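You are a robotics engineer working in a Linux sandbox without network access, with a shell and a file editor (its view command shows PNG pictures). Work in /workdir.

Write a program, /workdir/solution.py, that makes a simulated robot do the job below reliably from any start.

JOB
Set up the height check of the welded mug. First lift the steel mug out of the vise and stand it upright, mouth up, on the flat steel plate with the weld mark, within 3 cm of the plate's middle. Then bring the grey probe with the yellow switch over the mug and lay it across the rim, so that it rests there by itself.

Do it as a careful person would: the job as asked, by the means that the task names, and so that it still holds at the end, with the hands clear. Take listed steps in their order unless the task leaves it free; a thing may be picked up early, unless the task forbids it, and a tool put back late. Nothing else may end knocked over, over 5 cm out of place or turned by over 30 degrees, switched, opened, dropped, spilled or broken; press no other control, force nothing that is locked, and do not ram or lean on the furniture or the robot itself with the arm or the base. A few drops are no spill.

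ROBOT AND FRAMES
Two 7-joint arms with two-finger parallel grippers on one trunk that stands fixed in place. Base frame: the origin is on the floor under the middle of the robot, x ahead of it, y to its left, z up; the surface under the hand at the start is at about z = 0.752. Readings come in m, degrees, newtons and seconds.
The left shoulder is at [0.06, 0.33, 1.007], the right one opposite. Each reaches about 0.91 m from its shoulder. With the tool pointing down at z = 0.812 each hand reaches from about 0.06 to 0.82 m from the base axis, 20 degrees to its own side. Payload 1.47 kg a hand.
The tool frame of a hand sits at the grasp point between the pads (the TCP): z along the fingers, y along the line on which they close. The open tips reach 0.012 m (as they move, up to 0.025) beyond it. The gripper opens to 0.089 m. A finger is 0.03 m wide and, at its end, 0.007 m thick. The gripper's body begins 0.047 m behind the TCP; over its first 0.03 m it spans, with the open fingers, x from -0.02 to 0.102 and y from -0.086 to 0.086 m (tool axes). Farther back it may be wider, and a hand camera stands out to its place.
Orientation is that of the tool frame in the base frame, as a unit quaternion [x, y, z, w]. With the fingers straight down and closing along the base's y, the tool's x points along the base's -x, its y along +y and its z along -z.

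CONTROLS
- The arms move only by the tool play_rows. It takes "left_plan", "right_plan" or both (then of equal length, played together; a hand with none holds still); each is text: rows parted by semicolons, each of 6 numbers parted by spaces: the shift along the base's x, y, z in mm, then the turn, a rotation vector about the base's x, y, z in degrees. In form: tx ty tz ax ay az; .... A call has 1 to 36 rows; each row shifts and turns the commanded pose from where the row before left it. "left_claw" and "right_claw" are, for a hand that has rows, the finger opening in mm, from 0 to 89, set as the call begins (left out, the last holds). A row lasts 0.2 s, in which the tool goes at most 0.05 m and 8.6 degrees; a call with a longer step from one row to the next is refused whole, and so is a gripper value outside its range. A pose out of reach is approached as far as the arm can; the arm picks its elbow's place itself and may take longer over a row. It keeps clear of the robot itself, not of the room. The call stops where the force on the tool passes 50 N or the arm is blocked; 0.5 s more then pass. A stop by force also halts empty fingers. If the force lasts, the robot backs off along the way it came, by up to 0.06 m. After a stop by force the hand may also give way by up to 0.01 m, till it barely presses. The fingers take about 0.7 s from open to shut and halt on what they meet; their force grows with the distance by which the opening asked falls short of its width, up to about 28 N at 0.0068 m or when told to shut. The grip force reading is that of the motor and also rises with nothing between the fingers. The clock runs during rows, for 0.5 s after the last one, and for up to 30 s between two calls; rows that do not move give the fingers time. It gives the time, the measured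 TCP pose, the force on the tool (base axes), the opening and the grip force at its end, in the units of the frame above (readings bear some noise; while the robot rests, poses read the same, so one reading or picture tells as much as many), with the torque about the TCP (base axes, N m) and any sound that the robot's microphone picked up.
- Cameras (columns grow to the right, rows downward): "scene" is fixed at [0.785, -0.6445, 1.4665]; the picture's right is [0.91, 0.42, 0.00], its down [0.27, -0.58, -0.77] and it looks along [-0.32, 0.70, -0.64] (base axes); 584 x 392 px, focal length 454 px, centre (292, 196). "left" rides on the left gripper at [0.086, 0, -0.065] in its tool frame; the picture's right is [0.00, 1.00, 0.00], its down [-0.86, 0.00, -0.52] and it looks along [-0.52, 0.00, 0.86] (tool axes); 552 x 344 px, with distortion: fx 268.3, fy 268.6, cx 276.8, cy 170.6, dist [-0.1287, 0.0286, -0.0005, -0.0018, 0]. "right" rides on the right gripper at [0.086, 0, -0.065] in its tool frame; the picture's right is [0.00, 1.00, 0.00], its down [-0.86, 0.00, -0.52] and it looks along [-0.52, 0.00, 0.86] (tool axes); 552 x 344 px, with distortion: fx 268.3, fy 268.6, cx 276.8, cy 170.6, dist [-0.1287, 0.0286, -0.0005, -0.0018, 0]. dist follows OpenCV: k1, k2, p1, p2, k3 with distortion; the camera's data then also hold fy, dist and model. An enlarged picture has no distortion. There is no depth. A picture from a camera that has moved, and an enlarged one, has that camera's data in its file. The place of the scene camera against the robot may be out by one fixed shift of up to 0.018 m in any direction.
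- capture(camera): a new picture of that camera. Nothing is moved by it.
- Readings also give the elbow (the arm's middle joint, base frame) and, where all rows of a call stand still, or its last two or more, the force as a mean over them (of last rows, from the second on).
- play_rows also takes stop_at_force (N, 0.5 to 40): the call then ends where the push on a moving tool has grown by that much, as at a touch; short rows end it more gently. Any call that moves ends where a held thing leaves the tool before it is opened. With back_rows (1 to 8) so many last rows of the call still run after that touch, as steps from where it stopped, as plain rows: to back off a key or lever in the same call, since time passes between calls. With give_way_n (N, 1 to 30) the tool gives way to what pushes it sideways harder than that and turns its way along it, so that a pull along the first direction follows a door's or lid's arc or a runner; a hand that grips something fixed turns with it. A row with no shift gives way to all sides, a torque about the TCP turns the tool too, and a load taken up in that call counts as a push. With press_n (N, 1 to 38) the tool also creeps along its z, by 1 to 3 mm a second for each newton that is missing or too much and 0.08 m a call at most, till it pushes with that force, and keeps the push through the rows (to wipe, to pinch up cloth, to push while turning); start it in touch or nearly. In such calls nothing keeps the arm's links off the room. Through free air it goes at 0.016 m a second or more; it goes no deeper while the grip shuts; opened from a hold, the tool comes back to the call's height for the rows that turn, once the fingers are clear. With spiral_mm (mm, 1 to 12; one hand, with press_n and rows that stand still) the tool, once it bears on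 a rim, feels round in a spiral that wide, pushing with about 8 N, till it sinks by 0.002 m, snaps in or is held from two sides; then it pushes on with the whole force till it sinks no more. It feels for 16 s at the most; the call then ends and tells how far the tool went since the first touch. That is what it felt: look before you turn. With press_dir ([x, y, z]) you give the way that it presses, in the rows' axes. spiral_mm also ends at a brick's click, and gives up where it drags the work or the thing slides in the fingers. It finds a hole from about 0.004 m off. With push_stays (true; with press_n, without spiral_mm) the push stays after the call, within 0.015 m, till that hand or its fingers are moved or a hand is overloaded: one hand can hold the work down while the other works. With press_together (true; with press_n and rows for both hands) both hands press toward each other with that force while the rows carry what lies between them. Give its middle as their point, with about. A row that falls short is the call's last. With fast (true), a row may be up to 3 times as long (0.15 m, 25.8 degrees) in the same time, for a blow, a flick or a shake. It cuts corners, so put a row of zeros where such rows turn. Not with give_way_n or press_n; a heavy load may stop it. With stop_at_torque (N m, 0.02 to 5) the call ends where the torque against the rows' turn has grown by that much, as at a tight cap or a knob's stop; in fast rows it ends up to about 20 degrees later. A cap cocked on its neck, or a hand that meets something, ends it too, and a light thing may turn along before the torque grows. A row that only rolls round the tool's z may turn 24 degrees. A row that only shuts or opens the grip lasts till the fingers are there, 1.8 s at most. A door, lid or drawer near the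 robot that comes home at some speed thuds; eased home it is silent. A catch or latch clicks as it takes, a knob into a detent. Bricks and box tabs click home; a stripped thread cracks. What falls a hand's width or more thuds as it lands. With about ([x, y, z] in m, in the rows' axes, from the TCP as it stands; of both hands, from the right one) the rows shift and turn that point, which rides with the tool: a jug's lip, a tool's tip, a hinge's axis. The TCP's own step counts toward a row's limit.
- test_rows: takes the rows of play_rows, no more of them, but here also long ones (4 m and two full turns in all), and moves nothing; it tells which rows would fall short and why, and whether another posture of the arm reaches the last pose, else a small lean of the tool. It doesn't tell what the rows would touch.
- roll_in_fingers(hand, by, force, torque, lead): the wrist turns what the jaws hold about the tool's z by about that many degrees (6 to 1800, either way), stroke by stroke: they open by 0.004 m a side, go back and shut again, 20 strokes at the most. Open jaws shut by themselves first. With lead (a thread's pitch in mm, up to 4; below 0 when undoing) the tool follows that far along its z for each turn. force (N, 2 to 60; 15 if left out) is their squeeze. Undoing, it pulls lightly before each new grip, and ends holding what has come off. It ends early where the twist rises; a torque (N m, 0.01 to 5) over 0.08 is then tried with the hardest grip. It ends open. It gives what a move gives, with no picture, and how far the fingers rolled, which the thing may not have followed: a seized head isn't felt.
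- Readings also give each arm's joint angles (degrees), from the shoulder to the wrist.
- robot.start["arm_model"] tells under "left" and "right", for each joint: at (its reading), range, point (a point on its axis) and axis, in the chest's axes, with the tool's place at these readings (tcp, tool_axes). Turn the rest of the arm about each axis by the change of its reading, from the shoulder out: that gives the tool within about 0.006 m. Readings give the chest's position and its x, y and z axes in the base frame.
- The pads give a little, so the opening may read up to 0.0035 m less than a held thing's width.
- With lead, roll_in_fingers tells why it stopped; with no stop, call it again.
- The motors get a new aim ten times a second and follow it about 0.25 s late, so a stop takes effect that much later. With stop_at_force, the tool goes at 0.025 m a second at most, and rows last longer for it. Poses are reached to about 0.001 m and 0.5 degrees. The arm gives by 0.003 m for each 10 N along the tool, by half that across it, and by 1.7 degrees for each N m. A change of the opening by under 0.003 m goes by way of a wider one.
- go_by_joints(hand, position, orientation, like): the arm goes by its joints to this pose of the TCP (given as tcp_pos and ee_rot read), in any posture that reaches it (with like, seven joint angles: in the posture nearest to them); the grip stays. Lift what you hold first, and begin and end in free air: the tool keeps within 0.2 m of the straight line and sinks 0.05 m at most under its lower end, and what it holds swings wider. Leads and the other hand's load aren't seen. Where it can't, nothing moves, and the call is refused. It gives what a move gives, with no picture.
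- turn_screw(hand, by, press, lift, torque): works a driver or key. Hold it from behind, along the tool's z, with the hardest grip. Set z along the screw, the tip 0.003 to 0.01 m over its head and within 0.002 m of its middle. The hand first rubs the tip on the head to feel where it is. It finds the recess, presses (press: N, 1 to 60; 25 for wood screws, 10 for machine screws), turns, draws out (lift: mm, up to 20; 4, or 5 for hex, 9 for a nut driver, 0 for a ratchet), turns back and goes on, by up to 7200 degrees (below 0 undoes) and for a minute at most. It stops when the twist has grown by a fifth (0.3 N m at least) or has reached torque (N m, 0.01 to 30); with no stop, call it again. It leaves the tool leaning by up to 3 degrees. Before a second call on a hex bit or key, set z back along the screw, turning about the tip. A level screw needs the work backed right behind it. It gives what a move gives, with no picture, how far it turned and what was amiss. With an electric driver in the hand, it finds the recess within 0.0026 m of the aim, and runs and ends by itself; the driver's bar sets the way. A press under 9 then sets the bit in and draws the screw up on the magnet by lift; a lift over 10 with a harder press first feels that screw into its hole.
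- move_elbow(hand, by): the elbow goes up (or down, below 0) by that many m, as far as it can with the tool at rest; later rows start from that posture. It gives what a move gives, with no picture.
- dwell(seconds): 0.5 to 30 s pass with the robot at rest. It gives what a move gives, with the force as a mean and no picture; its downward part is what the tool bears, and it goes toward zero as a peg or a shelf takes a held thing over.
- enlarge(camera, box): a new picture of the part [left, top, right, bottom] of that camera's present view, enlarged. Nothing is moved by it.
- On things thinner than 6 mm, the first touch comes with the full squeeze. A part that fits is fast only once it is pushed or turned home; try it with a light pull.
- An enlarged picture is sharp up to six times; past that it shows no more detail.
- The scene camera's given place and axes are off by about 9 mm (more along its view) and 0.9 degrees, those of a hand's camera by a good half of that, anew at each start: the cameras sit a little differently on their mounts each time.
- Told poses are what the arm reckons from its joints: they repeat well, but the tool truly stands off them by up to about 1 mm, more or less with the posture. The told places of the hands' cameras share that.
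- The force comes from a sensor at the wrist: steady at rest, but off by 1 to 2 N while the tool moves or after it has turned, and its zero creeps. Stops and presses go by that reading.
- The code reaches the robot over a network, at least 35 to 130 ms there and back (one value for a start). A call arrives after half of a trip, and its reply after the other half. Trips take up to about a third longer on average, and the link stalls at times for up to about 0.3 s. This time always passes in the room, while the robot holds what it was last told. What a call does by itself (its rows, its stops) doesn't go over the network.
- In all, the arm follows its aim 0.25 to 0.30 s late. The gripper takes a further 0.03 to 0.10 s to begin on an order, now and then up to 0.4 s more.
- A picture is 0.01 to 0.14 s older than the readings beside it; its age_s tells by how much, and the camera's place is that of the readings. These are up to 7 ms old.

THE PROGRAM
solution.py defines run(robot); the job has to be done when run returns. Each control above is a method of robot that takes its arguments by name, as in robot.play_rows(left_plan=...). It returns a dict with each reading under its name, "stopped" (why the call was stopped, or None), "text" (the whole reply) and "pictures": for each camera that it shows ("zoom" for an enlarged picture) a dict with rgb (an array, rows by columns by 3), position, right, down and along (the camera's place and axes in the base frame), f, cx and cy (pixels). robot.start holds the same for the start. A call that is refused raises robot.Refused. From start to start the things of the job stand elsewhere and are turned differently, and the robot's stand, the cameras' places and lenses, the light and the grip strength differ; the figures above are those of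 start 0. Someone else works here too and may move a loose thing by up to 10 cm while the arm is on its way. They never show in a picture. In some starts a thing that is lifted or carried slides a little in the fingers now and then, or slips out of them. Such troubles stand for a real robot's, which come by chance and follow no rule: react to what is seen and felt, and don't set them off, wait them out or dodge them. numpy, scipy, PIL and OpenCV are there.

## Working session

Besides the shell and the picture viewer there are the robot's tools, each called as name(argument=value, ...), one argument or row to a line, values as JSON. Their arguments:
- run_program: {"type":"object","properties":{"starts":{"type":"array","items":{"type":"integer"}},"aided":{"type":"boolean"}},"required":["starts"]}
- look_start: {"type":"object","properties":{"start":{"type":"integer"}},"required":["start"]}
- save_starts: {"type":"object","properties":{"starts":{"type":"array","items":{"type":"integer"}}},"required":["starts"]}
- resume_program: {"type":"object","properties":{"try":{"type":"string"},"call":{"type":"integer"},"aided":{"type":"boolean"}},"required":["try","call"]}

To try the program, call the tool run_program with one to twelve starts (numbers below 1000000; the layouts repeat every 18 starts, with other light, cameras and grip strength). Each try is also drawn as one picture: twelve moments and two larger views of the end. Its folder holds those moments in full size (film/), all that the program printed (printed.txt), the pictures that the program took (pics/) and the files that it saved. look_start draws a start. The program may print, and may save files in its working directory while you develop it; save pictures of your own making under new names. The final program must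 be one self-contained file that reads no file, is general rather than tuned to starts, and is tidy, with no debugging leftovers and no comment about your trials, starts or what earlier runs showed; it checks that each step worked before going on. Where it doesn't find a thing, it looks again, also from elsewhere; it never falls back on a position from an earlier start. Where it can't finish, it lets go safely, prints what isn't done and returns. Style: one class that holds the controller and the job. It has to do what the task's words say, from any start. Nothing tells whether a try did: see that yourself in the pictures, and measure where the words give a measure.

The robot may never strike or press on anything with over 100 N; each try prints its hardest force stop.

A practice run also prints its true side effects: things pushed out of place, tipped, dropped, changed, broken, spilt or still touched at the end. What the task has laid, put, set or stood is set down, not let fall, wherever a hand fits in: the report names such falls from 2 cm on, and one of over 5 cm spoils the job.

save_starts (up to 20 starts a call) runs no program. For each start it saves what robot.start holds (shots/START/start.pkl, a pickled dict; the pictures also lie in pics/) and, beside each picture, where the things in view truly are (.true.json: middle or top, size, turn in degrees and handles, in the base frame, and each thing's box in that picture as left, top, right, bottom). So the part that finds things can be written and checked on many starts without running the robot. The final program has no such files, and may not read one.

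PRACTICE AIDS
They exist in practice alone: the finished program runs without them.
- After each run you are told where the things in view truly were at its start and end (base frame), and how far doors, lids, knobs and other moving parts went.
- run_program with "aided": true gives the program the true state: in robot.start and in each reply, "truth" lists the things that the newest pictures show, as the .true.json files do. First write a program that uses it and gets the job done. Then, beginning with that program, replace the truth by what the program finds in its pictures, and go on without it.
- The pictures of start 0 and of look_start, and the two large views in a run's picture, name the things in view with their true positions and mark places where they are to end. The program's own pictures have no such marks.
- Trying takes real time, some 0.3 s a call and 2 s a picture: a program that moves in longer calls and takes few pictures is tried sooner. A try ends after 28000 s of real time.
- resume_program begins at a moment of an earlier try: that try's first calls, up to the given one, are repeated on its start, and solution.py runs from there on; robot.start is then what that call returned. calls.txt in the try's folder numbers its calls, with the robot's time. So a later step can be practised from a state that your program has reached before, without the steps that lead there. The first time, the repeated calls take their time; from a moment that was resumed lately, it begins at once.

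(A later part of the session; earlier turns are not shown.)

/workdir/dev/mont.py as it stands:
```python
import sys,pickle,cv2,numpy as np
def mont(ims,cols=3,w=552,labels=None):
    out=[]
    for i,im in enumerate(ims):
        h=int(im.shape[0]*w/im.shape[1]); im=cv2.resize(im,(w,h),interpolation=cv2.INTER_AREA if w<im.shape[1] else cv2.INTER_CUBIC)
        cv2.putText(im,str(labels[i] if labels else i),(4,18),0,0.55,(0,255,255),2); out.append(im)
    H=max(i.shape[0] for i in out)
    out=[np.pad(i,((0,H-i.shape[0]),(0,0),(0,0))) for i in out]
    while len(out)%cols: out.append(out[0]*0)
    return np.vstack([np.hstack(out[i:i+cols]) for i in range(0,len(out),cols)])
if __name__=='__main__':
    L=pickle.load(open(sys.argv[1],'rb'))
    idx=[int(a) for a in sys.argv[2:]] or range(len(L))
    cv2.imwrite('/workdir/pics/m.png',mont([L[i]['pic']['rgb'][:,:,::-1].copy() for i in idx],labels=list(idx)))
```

View /workdir/pics/m.png

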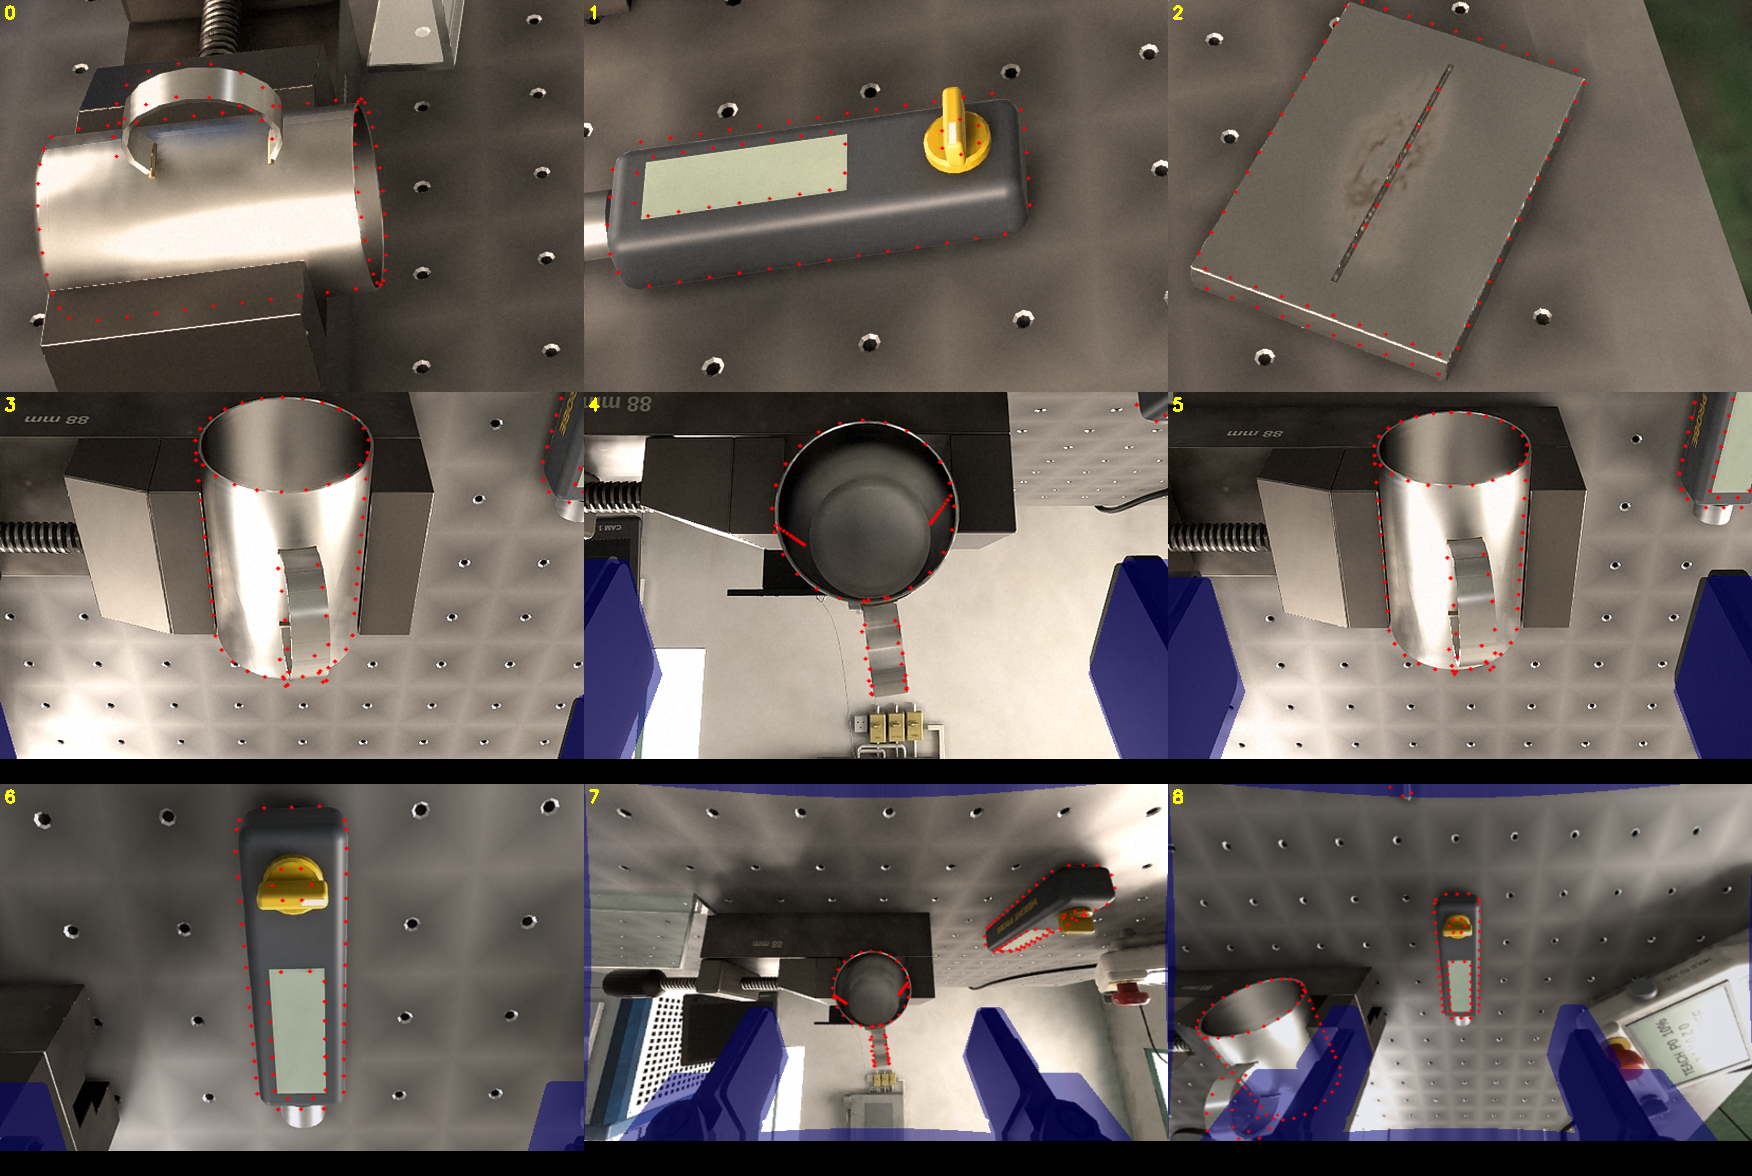

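```bash
cd /workdir; ls; ls dev runs; cat dev/s0_head.py
```

```text
dev
pics
runs
shots
solution.py
start0
sum.py
dev:
base.py
c1.py
e1.py
e2.py
e3.py
e4.py
e5.py
k1.py
mont.py
off.py
rel.py
s0_head.py
s1_eyes.py
t1.py

runs:
002_start5
003_start2
004_start2
005_start20
005_start21
005_start23
005_start24
005_start25
005_start27
006_start21
006_start22
006_start26
006_start28
006_start29
006_start30
006_start31
006_start32
007_start21
007_start26
007_start33
007_start34
007_start35
007_start36
007_start37
007_start38
007_start39
007_start40
007_start41
007_start42
"""Stand the steel mug on the weld test plate and lay the height probe across its rim.

Things are found by matching their outlines in several pictures at once, after the cameras have
been trued on the hole grid of the table. Poses are 4 x 4 matrices in the base frame; lengths are
in metres and angles in degrees.
"""
import itertools
from types import SimpleNamespace

import cv2
import numpy as np
from scipy.spatial.transform import Rotation

X, Y, Z = np.eye(3)
NONE = np.zeros(3)
HANDS = {"left": 1, "right": -1}

TABLE = 0.752
HOLE_PITCH = 0.05
PLATE = np.array([0.140, 0.100, 0.012])     # frame: middle, x along the weld
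PROBE = np.array([0.135, 0.040, 0.030])     # frame: middle of the body, x to the nose, z to the display
MUG_RADIUS, MUG_HEIGHT = 0.035, 0.110       # frame: middle of the body, z to the mouth, x to the handle
HANDLE_REACH, HANDLE_WIDTH = 0.074, 0.015
VISE_AXIS, VISE_TOP = TABLE + 0.0845, TABLE + 0.092
VISE_OVERHANG = 0.020                       # of the mug's mouth, before the jaws

EDGE_BINS = 12                              # channels of a feature map: edge directions, then these
YELLOW, VISIBLE = EDGE_BINS, EDGE_BINS + 1


def unit(v):
    v = np.asarray(v)
    return v / (np.linalg.norm(v, axis=-1, keepdims=True) + 1e-9)


def shift(offset):
    pose = np.eye(4)
    pose[:3, 3] = offset
    return pose


def turn(axis, degrees):
    return nudge(np.r_[NONE, np.radians(degrees) * unit(axis)])


def nudge(steps):
    """Poses from rows of a shift and a rotation vector in radians."""
    steps = np.asarray(steps, float)
    poses = np.zeros(steps.shape[:-1] + (4, 4))
    poses[..., :3, :3] = Rotation.from_rotvec(steps[..., 3:]).as_matrix()
    poses[..., :3, 3] = steps[..., :3]
    poses[..., 3, 3] = 1
    return poses


def frame(origin, z, x):
    """The pose with this z axis whose x axis is nearest to x."""
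    pose, z = shift(origin), unit(z)
    y = unit(np.cross(z, x))
    pose[:3, :3] = np.column_stack([np.cross(y, z), y, z])
    return pose


def place(pose, points):
    return points @ pose[:3, :3].T + pose[:3, 3]


def between(a, b):
    """The shift and the rotation vector (degrees), in base axes, that lead from pose a to pose b."""
    return b[:3, 3] - a[:3, 3], Rotation.from_matrix(b[:3, :3] @ a[:3, :3].T).as_rotvec(degrees=True)


def lattice(*axes):
    return np.array(list(itertools.product(*axes)), float)


def block(low, high):
    """Points spread through a box."""
    return lattice(*np.linspace(low, high, 3).T)


def ball(centre, radius):
    return centre + radius * unit(block([-1] * 3, [1] * 3))


def ring(count, first=0.0, last=360.0):
    """Pairs of the outward and the forward direction along an arc about z."""
    angles = np.radians(first + (np.arange(count) + 0.5) * (last - first) / count)
    return [(X * np.cos(a) + Y * np.sin(a), Y * np.cos(a) - X * np.sin(a)) for a in angles]


def mark(point, along=X, faces=NONE, backs=NONE, swell=0.0, weight=1.0, channel=-1, margin=0.0):
    """One sample of an outline, in sight where the normal `faces` is turned to the eye (less
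    `margin`) and `backs` away from it. On a round surface it lies `swell` beside its point."""
    return np.r_[point, along, faces, backs, swell, weight, channel, margin]


def stroke(a, b, **kind):
    count = max(2, round(np.linalg.norm(b - a) / 0.01))
    return [mark(a + (b - a) * (i + 0.5) / count, unit(b - a), **kind) for i in range(count)]


def rectangle(middle, half_x, half_y, **kind):
    corners = [middle + [sx * half_x, sy * half_y, 0] for sx, sy in ((1, 1), (-1, 1), (-1, -1), (1, -1))]
    return [m for i in range(4) for m in stroke(corners[i - 1], corners[i], **kind)]


def plate_outline():
    half = PLATE / 2
    marks = rectangle(half[2] * Z, half[0], half[1])
    for side, along in ((X, Y), (-X, Y), (Y, X), (-Y, X)):
        foot = (side - Z) * half
        marks += stroke(foot - along * half, foot + along * half, faces=side, margin=-0.3, weight=0.4)
    return np.array(marks + stroke(half[2] * Z - 0.045 * X, half[2] * Z + 0.045 * X, weight=0.6))


def probe_outline():
    rounding = 0.004
    core = PROBE / 2 - rounding
    top = PROBE[2] / 2
    marks = []
    for faces, backs in itertools.permutations((X, -X, Y, -Y, Z, -Z), 2):
        if faces @ backs == 0:
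            middle, along = (faces + backs) * core, np.cross(faces, backs)
            marks += stroke(middle - along * core, middle + along * core,
                            faces=faces, backs=backs, swell=rounding)
    marks += rectangle(np.array([0.0245, 0, top]), 0.034, 0.0115, faces=Z, margin=-0.15, weight=1.5)
    marks += [mark([-0.048, 0, top + 0.003] + 0.007 * out, faces=Z, margin=0.5, channel=YELLOW, weight=3.0)
              for out, _ in ring(6)]
    return np.array(marks)


def mug_outline(handle):
    half, rounding = MUG_HEIGHT / 2, 0.004
    marks = []
    for out, along in ring(24):
        rim = (MUG_RADIUS - 0.0005) * out + half * Z
        marks += [mark(rim, along, faces=Z, weight=1.5), mark(rim, along, faces=out, backs=Z, weight=1.5)]
        foot = (MUG_RADIUS - rounding) * out - (half - rounding) * Z
        marks += [mark(foot, along, faces=out, backs=-Z, swell=rounding),
                  mark(foot, -along, faces=-Z, backs=out, swell=rounding)]
    for end in (1, -1):
        marks += stroke(-end * (half - rounding) * Z, end * (half - rounding) * Z, swell=MUG_RADIUS, weight=0.8)
    if handle:
        bow = 0.0265
        for side, (out, along) in itertools.product((1, -1), ring(9, -105, 105)):
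            point = [HANDLE_REACH - bow + bow * out[0], side * HANDLE_WIDTH / 2, 0.002 + bow * out[1]]
            marks.append(mark(point, along[[0, 2, 1]], faces=X, margin=0.6, weight=0.7))
    return np.array(marks)


OUTLINES = {"plate": plate_outline(), "probe": probe_outline(),
            "mug": mug_outline(handle=True), "cup": mug_outline(handle=False)}
SOLIDS = {
    "plate": [block(-PLATE / 2, PLATE / 2)],
    "probe": [block(-PROBE / 2, PROBE / 2), block([-0.060, -0.012, 0.015], [-0.036, 0.012, 0.030]),
              block([0.067, -0.008, -0.008], [0.084, 0.008, 0.008])],
    "mug": [np.array([MUG_RADIUS * out + z * MUG_HEIGHT * Z for out, _ in ring(16) for z in (-0.5, 0, 0.5)]),
            block([MUG_RADIUS, -HANDLE_WIDTH / 2, -0.024], [HANDLE_REACH, HANDLE_WIDTH / 2, 0.028])]}


def hand_solids(gap):
    """Point sets in the tool frame: two fingertips, two knuckles, two links, body, camera, wrist."""
    tip = fingertip(gap)
    parts = [([-0.015, 0, -0.015], [0.015, 0.008, tip]), ([-0.015, 0, -0.047], [0.015, 0.020, tip - 0.030]),
             ([-0.020, -gap / 2, -0.090], [0.020, 0.040, -0.047])]
    solids = [(block(low, high) + gap / 2 * Y) * [1, side, 1] for low, high in parts for side in (1, -1)]
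    return solids + [block([-0.038, -0.050, -0.160], [0.038, 0.050, -0.075]),
                     block([0.065, -0.025, -0.110], [0.102, 0.025, -0.047]),
                     np.r_[ball(-0.17 * Z, 0.05), ball(-0.25 * Z, 0.05)]]


def fingertip(gap):
    """How far the tips reach beyond the TCP at this opening."""
    return 0.025 - 0.013 * (gap / 0.089) ** 2.5
```

```bash
cd /workdir; cat dev/s1_eyes.py; cat dev/off.py; cat dev/t1.py
```

```text
class HeightCheck:
    """The controller and the job."""

    def __init__(self, robot):
        self.robot = robot
        self.state = dict(robot.start)
        self.chain = {hand: self.read_chain(hand) for hand in HANDS}
        self.command = {hand: self.tool(hand) for hand in HANDS}
        self.mounts = {camera: np.zeros(6) for camera in (*HANDS, "scene")}
        self.grid = None
        self.grid_views = []
        self.known = {}
        self.vise = None

    # ------------------------------------------------------------------ readings

    def call(self, control, **arguments):
        reply = getattr(self.robot, control)(**arguments)
        self.state.update(reply)
        return reply

    def tool(self, hand):
        pose = shift(self.state[hand + "_tcp_pos"])
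        pose[:3, :3] = Rotation.from_quat(self.state[hand + "_ee_rot"]).as_matrix()
        return pose

    def gap(self, hand):
        return self.state[hand + "_finger_gap"]

    def joints(self, hand):
        return np.radians(self.state[hand + "_joint angles"])

    def read_chain(self, hand):
        model = self.state["arm_model"][hand]
        axes = np.array(self.state["chest axes"])
        chest = frame(self.state["chest position"], axes[2], axes[0])
        low, high = np.radians(model["range"]).T
        return SimpleNamespace(
            at=np.radians(model["at"]), low=low, high=high, points=place(chest, np.array(model["point"])),
            axes=unit(model["axis"]) @ chest[:3, :3].T,
            tool=chest @ frame(model["tcp"], model["tool_axes"][2], model["tool_axes"][0]))

    def forward(self, hand, joints):
        """The tool's pose, and a point on each joint's axis and its direction."""
        chain = self.chain[hand]
        links = nudge(np.c_[np.zeros((7, 3)), chain.axes * (joints - chain.at)[:, None]])
        links[:, :3, 3] = chain.points - np.einsum("nij,nj->ni", links[:, :3, :3], chain.points)
        links = np.array(list(itertools.accumulate(links, np.matmul)))
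        points = np.einsum("nij,nj->ni", links[:, :3, :3], chain.points) + links[:, :3, 3]
        return links[-1] @ chain.tool, points, np.einsum("nij,nj->ni", links[:, :3, :3], chain.axes)

    # ------------------------------------------------------------------ cameras

    def make_view(self, camera, picture):
        """A picture without distortion, with the robot's own parts masked out."""
        rgb, f = np.ascontiguousarray(picture["rgb"]), picture["f"]
        centre = np.array([picture["cx"], picture["cy"]]) - 0.5
        free = np.ones(rgb.shape[:2], np.uint8)
        if np.any(picture.get("dist", 0)):
            border = np.array([44, 24])
            lens = np.array([[f, 0, centre[0]], [0, picture.get("fy", f), centre[1]], [0, 0, 1]])
            centre = centre + border
            pinhole = np.array([[f, 0, centre[0]], [0, f, centre[1]], [0, 0, 1]])
            size = tuple(int(n) for n in rgb.shape[1::-1] + 2 * border)
            warp = cv2.initUndistortRectifyMap(lens, np.array(picture["dist"], float), None, pinhole,
                                               size, cv2.CV_32FC1)
            rgb = cv2.remap(rgb, *warp, cv2.INTER_CUBIC, borderMode=cv2.BORDER_REPLICATE)
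            free = cv2.remap(free, *warp, cv2.INTER_NEAREST)
        view = SimpleNamespace(camera=camera, rgb=rgb, f=f, centre=centre, free=free, maps={},
                               told=frame(picture["position"], picture["along"], picture["right"]))
        for hand in HANDS:
            solids = [place(self.tool(hand), solid) for solid in hand_solids(self.gap(hand))]
            if hand == camera:
                solids = solids[:4]
            else:
                points = self.forward(hand, self.joints(hand))[1][[1, 3, 4, 6]]
                solids += [np.r_[ball(a, 0.06), ball(b, 0.06)] for a, b in zip(points, points[1:])]
            self.mask(view, solids)
        return view

    def mask(self, view, solids):
        for solid in solids:
            pixels, depth = self.project(view, solid)
            if (depth > 0.01).sum() > 2:
                hull = cv2.convexHull(np.clip(pixels[depth > 0.01], -9000, 9000).astype(np.int32))
                cv2.fillConvexPoly(view.free, hull, 0)
                cv2.polylines(view.free, [hull], True, 0, 7)

    def eye(self, view):
        return view.told @ nudge(self.mounts[view.camera])

    def project(self, view, points):
        eye = self.eye(view)
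        local = (points - eye[:3, 3]) @ eye[:3, :3]
        return view.centre + view.f * local[..., :2] / np.maximum(local[..., 2:], 1e-3), local[..., 2]

    def find_holes(self, view):
        """The rays, in the camera's frame, to the small spots on the table that may be its holes."""
        step = 0.002
        xs, ys = np.meshgrid(np.arange(0.0, 1.2, step), np.arange(-1.0, 1.0, step))
        plane = np.dstack([xs, ys, np.full_like(xs, TABLE)])
        pixels, depth = self.project(view, plane)
        pixels = np.where(depth[..., None] > 0.01, pixels, -9).astype(np.float32)
        grey = cv2.GaussianBlur(cv2.cvtColor(view.rgb, cv2.COLOR_RGB2GRAY), (0, 0), 0.5)
        top = cv2.remap(grey, pixels, None, cv2.INTER_LINEAR)
        free = cv2.erode(cv2.remap(view.free, pixels, None, cv2.INTER_NEAREST), np.ones((13, 13)))
        steep = unit(self.eye(view)[:3, 3] - plane)[..., 2] > 0.5
        ground = cv2.medianBlur(top, 9).astype(np.float32)
        spots = cv2.GaussianBlur(np.sqrt(np.maximum(np.abs(top - ground) / (ground + 15) - 0.03, 0)), (0, 0), 1.6)
        around = cv2.circle(np.zeros((17, 17), np.uint8), (8, 8), 7, 1, 2)
        peaks = (spots == cv2.dilate(spots, np.ones((9, 9)))) & (spots > 0.08) & (free > 0) & steep
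        rows, columns = np.nonzero(peaks & (spots > 1.8 * cv2.dilate(spots, around)))
        weight = cv2.blur(spots ** 2, (5, 5))[rows, columns]
        middles = [cv2.blur(spots ** 2 * axis, (5, 5))[rows, columns] / weight for axis in (xs, ys)]
        rays = place(np.linalg.inv(self.eye(view)), np.c_[middles[0], middles[1], np.full(len(rows), TABLE)])
        return unit(rays)

    @staticmethod
    def on_table(eye, rays):
        rays = rays @ eye[:3, :3].T
        return (eye[:3, 3] + rays * ((TABLE - eye[2, 3]) / rays[:, 2:]))[:, :2]

    @staticmethod
    def grid_phase(spots, angle):
        """The mean phase of spots on a hole grid turned by angle (radians), for its two axes."""
        axes = np.array([[np.cos(angle), -np.sin(angle)], [np.sin(angle), np.cos(angle)]])
        return np.exp(2j * np.pi * spots @ axes / HOLE_PITCH), axes

    def true_cameras(self, views):
        """Estimate how each camera sits on its mount, so that all holes seen so far lie on one grid."""
        for view in views:
            view.holes = self.find_holes(view)
            if len(view.holes) < 15:
                continue
            spots = self.on_table(self.eye(view), view.holes)
            spots = spots[np.argsort(np.linalg.norm(spots - np.median(spots, axis=0), axis=1))[:40]]
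            if self.grid is None and view.camera != "scene":
                angle = max(np.radians(np.arange(0, 90, 0.5)),
                            key=lambda a: np.abs(self.grid_phase(spots, a)[0].mean(axis=0)).min())
                phase = self.grid_phase(spots, angle)[0].mean(axis=0)
                if np.abs(phase).min() > 0.5:
                    self.grid = np.r_[np.angle(phase), angle]
            if self.grid is None:
                continue
            if view.camera == "scene" and not self.mounts["scene"].any():
                phase, axes = self.grid_phase(spots, self.grid[2])
                off = np.angle(phase.mean(axis=0) * np.exp(-1j * self.grid[:2])) * HOLE_PITCH / (2 * np.pi)
                self.mounts["scene"][:3] = -view.told[:2, :3].T @ axes @ off
            self.grid_views.append(view)
        if self.grid_views:
            self.fit_grid()

    def fit_grid(self):
        cameras = list(self.mounts)
        spread = np.r_[[9.0] * 3, np.ravel([[0.02] * 3 + [0.02] * 3 if camera == "scene"
                                            else [0.004] * 3 + [0.007] * 3 for camera in cameras])]

        def misses(values):
            mounts, rows = dict(zip(cameras, nudge(values[3:].reshape(-1, 6)))), []
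            for view in self.grid_views:
                eye = view.told @ mounts[view.camera]
                spots = self.on_table(eye, view.holes)
                off = np.angle(self.grid_phase(spots, values[2])[0] * np.exp(-1j * values[:2]))
                far = np.linalg.norm(spots - eye[:2, 3], axis=1, keepdims=True) ** 2 / (eye[2, 3] - TABLE)
                rows.append(off * HOLE_PITCH / (2 * np.pi) / (0.001 + (far + eye[2, 3] - TABLE) / view.f))
            return np.concatenate(rows)

        values = np.r_[self.grid, np.ravel([self.mounts[camera] for camera in cameras])]
        for tolerance in (4, 4, 3, 2, 2, 1, 1, 0.7, 0.7):
            now = misses(values)
            slopes = np.array([(misses(values + 1e-7 * e) - now).ravel() * 1e7 for e in np.eye(len(values))]).T
            weights = np.repeat(1 / (1 + (now ** 2).sum(axis=1) / tolerance ** 2) ** 2, 2)
            pull = np.r_[NONE, values[3:]] / spread ** 2
            values -= np.linalg.solve(slopes.T * weights @ slopes + np.diag(spread ** -2),
                                      slopes.T @ (weights * now.ravel()) + pull)
        self.grid = values[:3]
        self.mounts = dict(zip(cameras, values[3:].reshape(-1, 6)))
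        for view in self.grid_views:
            if view.camera == "scene":      # the grid fixes its place only up to whole pitches
                axes = view.told[:2, :3].T @ self.grid_phase(np.zeros(2), self.grid[2])[1]
                self.mounts["scene"][:3] -= axes @ np.round(self.mounts["scene"][:3] @ axes / HOLE_PITCH) * HOLE_PITCH

    # ------------------------------------------------------------------ matching outlines

    @staticmethod
    def feature_map(view, shrink, reach):
        """For each pixel and channel, how much it speaks for (or against) a mark within reach pixels."""
        if (shrink, reach) in view.maps:
            return view.maps[shrink, reach]
        rgb = cv2.resize(view.rgb, None, fx=1 / shrink, fy=1 / shrink, interpolation=cv2.INTER_AREA)
        rgb = cv2.GaussianBlur(rgb.astype(np.float32), (0, 0), 0.6)
        free = cv2.resize(view.free, rgb.shape[1::-1], interpolation=cv2.INTER_NEAREST)
        light = np.log(rgb.mean(axis=2) + 20)
        dx, dy = cv2.Scharr(light, -1, 1, 0) / 32, cv2.Scharr(light, -1, 0, 1) / 32
        steepness = np.hypot(dx, dy) + 1e-6
        layers = []
        for angle in np.arange(EDGE_BINS) * np.pi / EDGE_BINS:
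            along = np.array([np.cos(angle), np.sin(angle)])
            edge = steepness * ((dy * along[0] - dx * along[1]) / steepness) ** 5
            offsets = np.dstack(np.meshgrid(np.arange(-5, 6), np.arange(-5, 6)))
            line = np.exp(-(offsets @ along / 3.0) ** 2 / 2 - (offsets @ [-along[1], along[0]] / 0.5) ** 2 / 2)
            edge = np.abs(cv2.filter2D((edge / (np.abs(edge) + 0.04)).astype(np.float32), -1, line / line.sum()))
            layers.append(edge * free)
        red, green, blue = np.moveaxis(rgb, 2, 0)
        yellow = (np.minimum(red, green) - blue - np.abs(red - 1.25 * green)) / (red + green + blue + 30)
        layers.append(np.clip((yellow - 0.06) / 0.1, 0, 1) * free)
        for i, layer in enumerate(layers):
            grown = layer
            for step in range(1, reach + 1):
                grown = cv2.dilate(grown, cv2.getStructuringElement(cv2.MORPH_CROSS if step % 2 else cv2.MORPH_RECT, (3, 3)))
                layer = np.maximum(layer, grown * (1 - (step / (reach + 1.5)) ** 2))
            chance = 0.15 + 0.6 * cv2.blur(layer, (25, 25)) if i < EDGE_BINS else 0.4
            layers[i] = (layer - chance) * free
        view.maps[shrink, reach] = np.pad(np.array(layers + [free], np.float32), ((0, 0), (1, 1), (1, 1)))
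        return view.maps[shrink, reach]

    def score(self, outline, poses, views, slack, offsets=NONE[None], channel=None):
        """How well the outline fits all views, give or take slack, for each pose moved by each offset."""
        marks = OUTLINES[outline].astype(np.float32)
        points, along, faces, backs = (marks[:, i:i + 3] for i in (0, 3, 6, 9))
        swell, weight, fixed, margin = marks[:, 12:].T
        total = np.zeros((len(poses), len(offsets)), np.float32)
        for view in views:
            eye = self.eye(view)
            local = (np.linalg.inv(eye) @ poses).astype(np.float32)
            near = np.nonzero(local[:, 2, 3] > 0.04)[0]
            if not len(near):
                continue
            axes, origin = local[near, :3, :3], local[near, None, :3, 3]
            pixel = np.median(origin[:, 0, 2]) / view.f
            shrink = 2 ** max(0, int(np.log2(slack / 3 / pixel) + 0.5))
            features = self.feature_map(view, shrink, min(4, int(slack / (pixel * shrink) + 0.3)))
            sight = -origin @ axes - points
            sight /= np.linalg.norm(sight, axis=2, keepdims=True)
            shown = ((sight * faces).sum(axis=2) + margin >= 0) & ((sight * backs).sum(axis=2) <= 0)
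            beside = np.cross(along, sight)
            across = np.linalg.norm(beside, axis=2, keepdims=True) + 1e-6
            spot = (points + swell[:, None] * beside / across) @ axes.transpose(0, 2, 1) + origin
            way = along @ axes.transpose(0, 2, 1)
            flat = spot[..., :2] / np.maximum(spot[..., 2:], 0.01)
            way = way[..., :2] - flat * way[..., 2:]
            bins = np.rint(np.arctan2(way[..., 1], way[..., 0]) * EDGE_BINS / np.pi).astype(np.int32) % EDGE_BINS
            bins = np.where(fixed < 0, bins, fixed.astype(np.int32)) if channel is None else channel
            weights = weight * shown * np.where(fixed < 0, across[..., 0], 1)
            pixels = ((flat * view.f + view.centre + 0.5) / shrink + 1).astype(np.float32)
            height, width = features.shape[1:]
            for i, offset in enumerate((offsets @ eye[:3, :3]).astype(np.float32)):
                moved = (origin + offset)[..., :2] / (origin + offset)[..., 2:] - origin[..., :2] / origin[..., 2:]
                columns, rows = np.moveaxis((pixels + moved * np.float32(view.f / shrink)).astype(np.int32), 2, 0)
                index = (bins * height + rows.clip(0, height - 1)) * width + columns.clip(0, width - 1)
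                total[near, i] += (features.take(index) * weights).sum(axis=1)
        return total

    def polish(self, outline, pose, views, spread, slacks=(0.006, 0.003, 0.0012), axes=None):
        """The best fit near pose. spread: how far it may be off, along (m) and about (degrees) the axes."""
        random = np.random.default_rng(0)
        axes = shift(pose[:3, 3]) if axes is None else axes
        spread = np.r_[spread[:3], np.radians(spread[3:])]
        rest = np.linalg.inv(axes) @ pose
        mean, scatter = np.zeros(6), np.eye(6)
        for slack in slacks:
            least = np.minimum(1, slack * np.array([1, 1, 1, 18, 18, 18]) / (spread + 1e-9))
            for round_ in range(5):
                tries = random.multivariate_normal(mean, scatter + np.diag(least ** 2) * 0.3 ** (round_ + 0.5), 150)
                fits = self.score(outline, axes @ nudge(tries * spread) @ rest, views, slack)[:, 0]
                best = tries[np.argsort(0.3 * (tries ** 2).sum(axis=1) - fits)[:15]]
                mean, scatter = best.mean(axis=0), np.cov(best.T)
        pose = axes @ nudge(mean * spread) @ rest
        points, sighted = (float(self.score(outline, pose[None], views, slacks[-1], channel=c)[0, 0])
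                           for c in (None, VISIBLE))
        return SimpleNamespace(pose=pose, points=points, sighted=sighted, quality=points / (sighted + 10))

    def search(self, outline, rests, views, places, keep=6):
        """The best separate fits of the outline in the poses `rests`, moved about the given places."""
        offsets = lattice(*[np.arange(-2, 3) * 0.008] * 2, [0])
        poses = np.array([shift(np.r_[spot, 0]) for spot in places])[:, None] @ np.array(rests)
        poses = poses.reshape(-1, 4, 4)
        fits = self.score(outline, poses, views, 0.006, offsets)
        poses[:, :3, 3] += offsets[fits.argmax(axis=1)]
        fits, found = fits.max(axis=1), []
        while len(found) < keep and fits.max() > 0:
            best = poses[fits.argmax()].copy()
            found.append(best)
            alike = np.einsum("nij,ij->n", poses[:, :3, :3], best[:3, :3]) > 2.7
            fits[alike & (np.linalg.norm(poses[:, :3, 3] - best[:3, 3], axis=1) < 0.025)] = 0
        return found

import sys,json,pickle,glob,time,os
sys.path.insert(0,'/workdir/dev')
src=''.join(open(f).read() for f in sorted(glob.glob('/workdir/dev/s[0-9]_*.py')))
exec(compile(src,'sol','exec'),globals())
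from mont import mont
np.set_printoptions(precision=3,suppress=True,linewidth=170)
def start(s):
    d=pickle.load(open(f'/workdir/shots/{s}/start.pkl','rb')); T={}
    for c in ['scene','left','right']:
        for t in json.load(open(f'/workdir/shots/{s}/pics/000_{c}.true.json'))['things']: T[t['name']]=t
    j=HeightCheck(SimpleNamespace(start=d)); V=[j.make_view(c,d['pictures'][c]) for c in('left','right','scene')]
    return j,V,T
def truth0(T):
    p=T['weld test plate']; r=T['laser height probe']; m=T['steel mug']
    return dict(plate=shift(p['centre'])@turn(Z,p['yaw']),probe=shift(r['centre'])@turn(Z,r['yaw'])@shift(-0.008*X),
      mug=shift(m['centre'])@turn(Z,m['yaw']-90)@turn(X,-8)@frame(-0.0195*Z,-X,Z))
def draw(j,v,items,box=None,up=1):
    im=v.rgb[:,:,::-1].copy(); im[v.free==0]=im[v.free==0]//2+np.array([60,0,0],np.uint8)
    im=cv2.resize(im,None,fx=up,fy=up,interpolation=cv2.INTER_CUBIC)
    for name,pose,col in items:
        M=OUTLINES[name]; e=place(np.linalg.inv(pose),j.eye(v)[:3,3]); s=unit(e-M[:,:3])
        sh=((s*M[:,6:9]).sum(1)+M[:,15]>=0)&((s*M[:,9:12]).sum(1)<=0)
        P=M[:,:3]+M[:,12:13]*unit(np.cross(M[:,3:6],s))
        u,d=j.project(v,place(pose,P[sh]))
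        for a in (u[d>0.01]+0.5)*up-0.5:
            if np.abs(a).max()<5000: cv2.circle(im,(int(a[0]*16),int(a[1]*16)),20,col,-1,cv2.LINE_AA,4)
    if box is not None:
        u,d=j.project(v,box[0]); r=int(box[1]*v.f/max(d,0.05)*up); u=np.clip((u*up),-3000,3000)
        im=cv2.getRectSubPix(im,(int(2.6*r),2*r),(float(u[0]),float(u[1])))
    return im
from off import *
for s in list(range(12))+[36,41]:
    j,V,T=start(s); t=time.time(); j.true_cameras(V); G=truth0(T)
    r=j.polish('plate',G['plate'],V,[.008,.008,0,0,0,4])
    print(s,[len(v.holes) for v in V],'%.1fs'%(time.time()-t),*[(c[0],(m[:3]*1000).round().tolist(),np.degrees(m[3:]).round(1).tolist()) for c,m in j.mounts.items()],'plate',(r.pose[:2,3]-G['plate'][:2,3])*1000,'%.2f'%r.quality)
L=pickle.load(open('runs/003_start2/log.pkl','rb'))
j,V,T=start(2); G=truth0(T); W=[]
for l in L:
    j.state.update(l['st']); W.append(j.make_view(l['cam'],l['pic']))
j.true_cameras(V+[w for w,l in zip(W,L) if l['box'] is None]); print(j.mounts)
it=[(n,G[n],(0,0,255)) for n in G]
cv2.imwrite('pics/m.png',mont([draw(j,W[i],it) for i in(0,1,2,4,6,8,12,5,11)],w=584))
```

```bash
cd /workdir; cat dev/base.py; cat dev/e5.py
```

```text
import numpy as np, pickle, cv2
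from scipy.spatial.transform import Rotation as Rot

def unit(v):
    v=np.asarray(v,float); return v/np.linalg.norm(v)
def frame(z,x):
    z=unit(z); x=np.asarray(x,float); x=unit(x-z*(x@z)); return np.column_stack([x,np.cross(z,x),z])
class B:
    def __init__(s,robot):
        s.r=robot; s.st=dict(robot.start); s.n=0; s.log=[]
    def call(s,name,**k):
        o=getattr(s.r,name)(**k); s.st.update({a:b for a,b in o.items()}); s.last=o; return o
    def pose(s,h): return np.array(s.st[h+'_tcp_pos']),Rot.from_quat(s.st[h+'_ee_rot']).as_matrix()
    def rows(s,p0,R0,p,R,step=0.04,turn=7):
        rv=Rot.from_matrix(R@R0.T).as_rotvec(degrees=True); d=p-p0
        n=int(max(1,np.ceil(np.linalg.norm(d)/step),np.ceil(np.linalg.norm(rv)/turn)))
        return [np.r_[d*1000/n,rv/n]]*n
    def move(s,h,p,R=None,claw=None,step=0.04,turn=7,pad=0,**k):
        p0,R0=s.pose(h); R=R0 if R is None else R; p=np.array(p,float)
        rows=s.rows(p0,R0,p,R,step,turn)+[np.zeros(6)]*pad
        for i in range(0,len(rows),36):
            a={h+'_plan':';'.join(' '.join('%.3f'%v for v in r) for r in rows[i:i+36])}
            if claw is not None: a[h+'_claw']=claw
            o=s.call('play_rows',**a,**k)
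            if o['stopped']: print('STOP',o['stopped']); break
        q,Q=s.pose(h)
        print(h,'->',np.round(p,4),'err',np.round((q-p)*1000,1),'rot %.1f'%np.degrees(Rot.from_matrix(Q@R.T).magnitude()),'F',s.st[h+'_force'],'T',s.st[h+'_ft_torque'],'gap',s.st[h+'_finger_gap'],s.st[h+'_grasp_force'],'q',s.st[h+'_joint angles'],'t',s.st['clock'],list(o.get('pictures',{})))
        return o
    def grip(s,h,mm,n=4):
        p,R=s.pose(h); return s.move(h,p,R,claw=mm,pad=n)
    def snap(s,cam,box=None,tag=''):
        o=s.call('capture',camera=cam) if box is None else s.call('enlarge',camera=cam,box=[int(b) for b in box])
        pic=list(o['pictures'].values())[0]
        s.log.append(dict(cam=cam,box=box,tag=tag,pic=pic,truth=o.get('truth'),st={k:v for k,v in s.st.items() if k not in('pictures','arm_model','truth')}))
        pickle.dump(s.log,open('log.pkl','wb')); return pic
def proj(pic,P):
    d=np.asarray(P)-pic['position']; z=d@pic['along']
    return np.array([pic['cx']+pic['f']*(d@pic['right'])/z,pic['cy']+pic['f']*(d@pic['down'])/z])
class Arm:
    def __init__(s,st,h):
        m=st['arm_model'][h]; C=np.array(st['chest axes']).T; o=np.array(st['chest position'])
        s.at=np.radians(m['at']); s.lo,s.hi=np.radians(m['range']).T
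        s.pt=np.array(m['point'])@C.T+o; s.ax=np.array([unit(a) for a in m['axis']])@C.T
        s.p=C@np.array(m['tcp'])+o; s.R=Rot.from_matrix(C@np.array(m['tool_axes']).T).as_matrix()
    def fk(s,q):
        Rs=Rot.from_rotvec(s.ax*(q-s.at)[:,None]).as_matrix()
        R=np.eye(3); t=np.zeros(3); P=[];A=[]
        for i in range(7):
            P.append(R@s.pt[i]+t); A.append(R@s.ax[i])
            t=t+R@(s.pt[i]-Rs[i]@s.pt[i]); R=R@Rs[i]
        return R@s.p+t,R@s.R,np.array(P),np.array(A)
    def ik(s,p,R,q,it=80):
        q=q.copy()
        for _ in range(it):
            x,X,P,A=s.fk(q)
            e=np.r_[p-x,0.3*Rot.from_matrix(R@X.T).as_rotvec()]
            if np.linalg.norm(e)<2e-4: return q
            J=np.vstack([np.cross(A,x-P).T,0.3*A.T])
            dq=J.T@np.linalg.solve(J@J.T+1e-4*np.eye(6),e)
            dq*=min(1,0.3/np.abs(dq).max())
            q=np.clip(q+dq,s.lo+0.05,s.hi-0.05)
        return None
def pf(pic): return {k:v for k,v in pic.items() if k!='rgb'}
def Rz(d): return Rot.from_euler('z',d,degrees=True).as_matrix()
def run(robot):
    b=B(robot); T={t['name']:t for t in robot.start['truth']}
    import builtins; P=builtins.print; out=open('long.txt','w')
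    globals()['print']=lambda *a: (P(*a,file=out),out.flush())
    seen={}
    def tr(tag,h=None):
        for t in b.last.get('truth') or []: T[t['name']]=t
        s=[]
        for n in('steel mug','weld test plate','laser height probe'):
            t=T[n]; v=(t['centre'],t['yaw'],t['tilt'])
            if seen.get(n)!=v: s.append('%s %s'%(n.split()[-1],v)); seen[n]=v
        h=h or hand; p,R=b.pose(h)
        print(tag,b.st['clock'],(b.last.get('stopped') or '')[:90],'|',*s,'| rel',[np.round(R.T@(np.array(T[n]['centre'])-p)*1000).tolist() for n in(('steel mug',) if not seen.get('pr') else ('laser height probe',))],b.st[h+'_finger_gap'])
    m=np.array(T['steel mug']['centre'])
    hand=h='right' if m[1]<0.2 else 'left'; o_='left' if h=='right' else 'right'; sg=1 if h=='left' else -1
    A=Arm(robot.start,h)
    b.move(o_,[0.3,-sg*0.4,1.15]); tr('park')
    Y=Rz(T['steel mug']['yaw']-90)
    mouth=m+Y@[-0.055,-0.0027,-0.0195]
    a=np.radians(57); R=Y@frame([np.sin(a),0,-np.cos(a)],[1,0,1])
    g=mouth+Y@[-0.006,0,-0.001]
    pre=g-R[:,2]*0.08
    q=A.ik(pre,R,np.radians([-30*sg,0,0,60,0,60,0]))
    b.call('go_by_joints',hand=h,position=list(pre+[0,0,0.05]),orientation=list(Rot.from_matrix(R).as_quat()),like=list(np.degrees(q))); tr('joints')
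    b.move(h,pre,R); b.snap('scene'); tr('pre')
    b.move(h,g,R,stop_at_force=5); tr('at')
    b.grip(h,0); b.move(h,g+Y@[-0.022,0,0],step=0.005); b.grip(h,89); tr('pulled')
    b.move(h,g,R,stop_at_force=5); b.snap(h); tr('at')
    b.grip(h,0); tr('grip')
    def lost():
        if b.st[h+'_finger_gap']<0.02 or 'left the tool' in (b.last.get('stopped') or ''):
            b.call('dwell',seconds=2); b.snap('scene'); b.snap(h); tr('LOST'); return True
    for k in range(2):
        b.move(h,g+[0,0,0.032*(k+1)],step=0.01); tr('lift')
        if lost(): return
    pl=np.array(T['weld test plate']['centre'])
    R2=Rz(sg*70)@Y@Rot.from_euler('y',90,degrees=True).as_matrix()@Y.T@R
    p0,R0=b.pose(h); p1=p0+Y@[-0.1,0,0.01]; b.move(h,p1,step=0.02); tr('back')
    if lost(): return
    p2=np.array([pl[0],pl[1],0.905]); rv=Rot.from_matrix(R2@R0.T).as_rotvec()
    for k in range(1,5):
        b.move(h,p1+(p2-p1)*k/4,Rot.from_rotvec(rv*k/4).as_matrix()@R0,turn=5); tr('carry')
        if lost(): return
    b.snap('scene'); tr('over'); 
    if b.st[h+'_finger_gap']>0.05:
        pl=np.array(T['weld test plate']['centre']); b.move(h,[pl[0],pl[1],0.905])
        b.move(h,[pl[0],pl[1],0.84],R2,stop_at_force=3); tr('down')
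    b.grip(h,89); p,_=b.pose(h); b.move(h,p-R2[:,2]*0.03+[0,0,0.04]); tr('free'); b.move(h,b.pose(h)[0]+[0,0,0.05])
    if h=='right': b.move(h,[0.3,-0.4,1.1])
    seen['pr']=1; hand=h='left'; A=Arm(robot.start,h)
    pr=T['laser height probe']; R=Rz(pr['yaw'])@frame([0.4,0,-1],[1,0,0]); c=np.array(pr['centre'])
    q=A.ik(c+[-0.05,0,0.2],R,np.radians([-20,0,0,60,0,60,0])); b.call('go_by_joints',hand=h,position=list(c+[-0.05,0,0.2]),orientation=list(Rot.from_matrix(R).as_quat()),like=list(np.degrees(q)));b.move(h,c+[-0.03,0,0.1],R); b.snap('scene'); tr('probe pre')
    pr=T['laser height probe']; R=Rz(pr['yaw'])@frame([0.4,0,-1],[1,0,0]); c=np.array(pr['centre'])
    b.move(h,c+[-0.03,0,0.1],R,claw=60); b.move(h,c+[0,0,0.013],stop_at_force=6); tr('probe at')
    b.grip(h,0); tr('grip')
    for k in range(3):
        b.move(h,c+[-0.02*(k+1),0,0.013+0.05*(k+1)],step=0.02); tr('lift')
        if lost(): return
    mg=T['steel mug']; t=np.array(mg['centre'])-Rz(mg['yaw'])@[0.0195,0,0]; t[2]=0.93
    p0,_=b.pose(h)
    for k in range(1,4):
        b.move(h,p0+(t-p0)*k/3,step=0.02); tr('carry')
        if lost(): return
    b.snap('scene'); tr('over')
    if b.st[h+'_finger_gap']>0.02:
        b.move(h,t-[0,0,0.05],stop_at_force=3); tr('down')
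    b.grip(h,60); b.move(h,b.pose(h)[0]+[0,0,0.08]); b.snap('scene'); tr('end')
```

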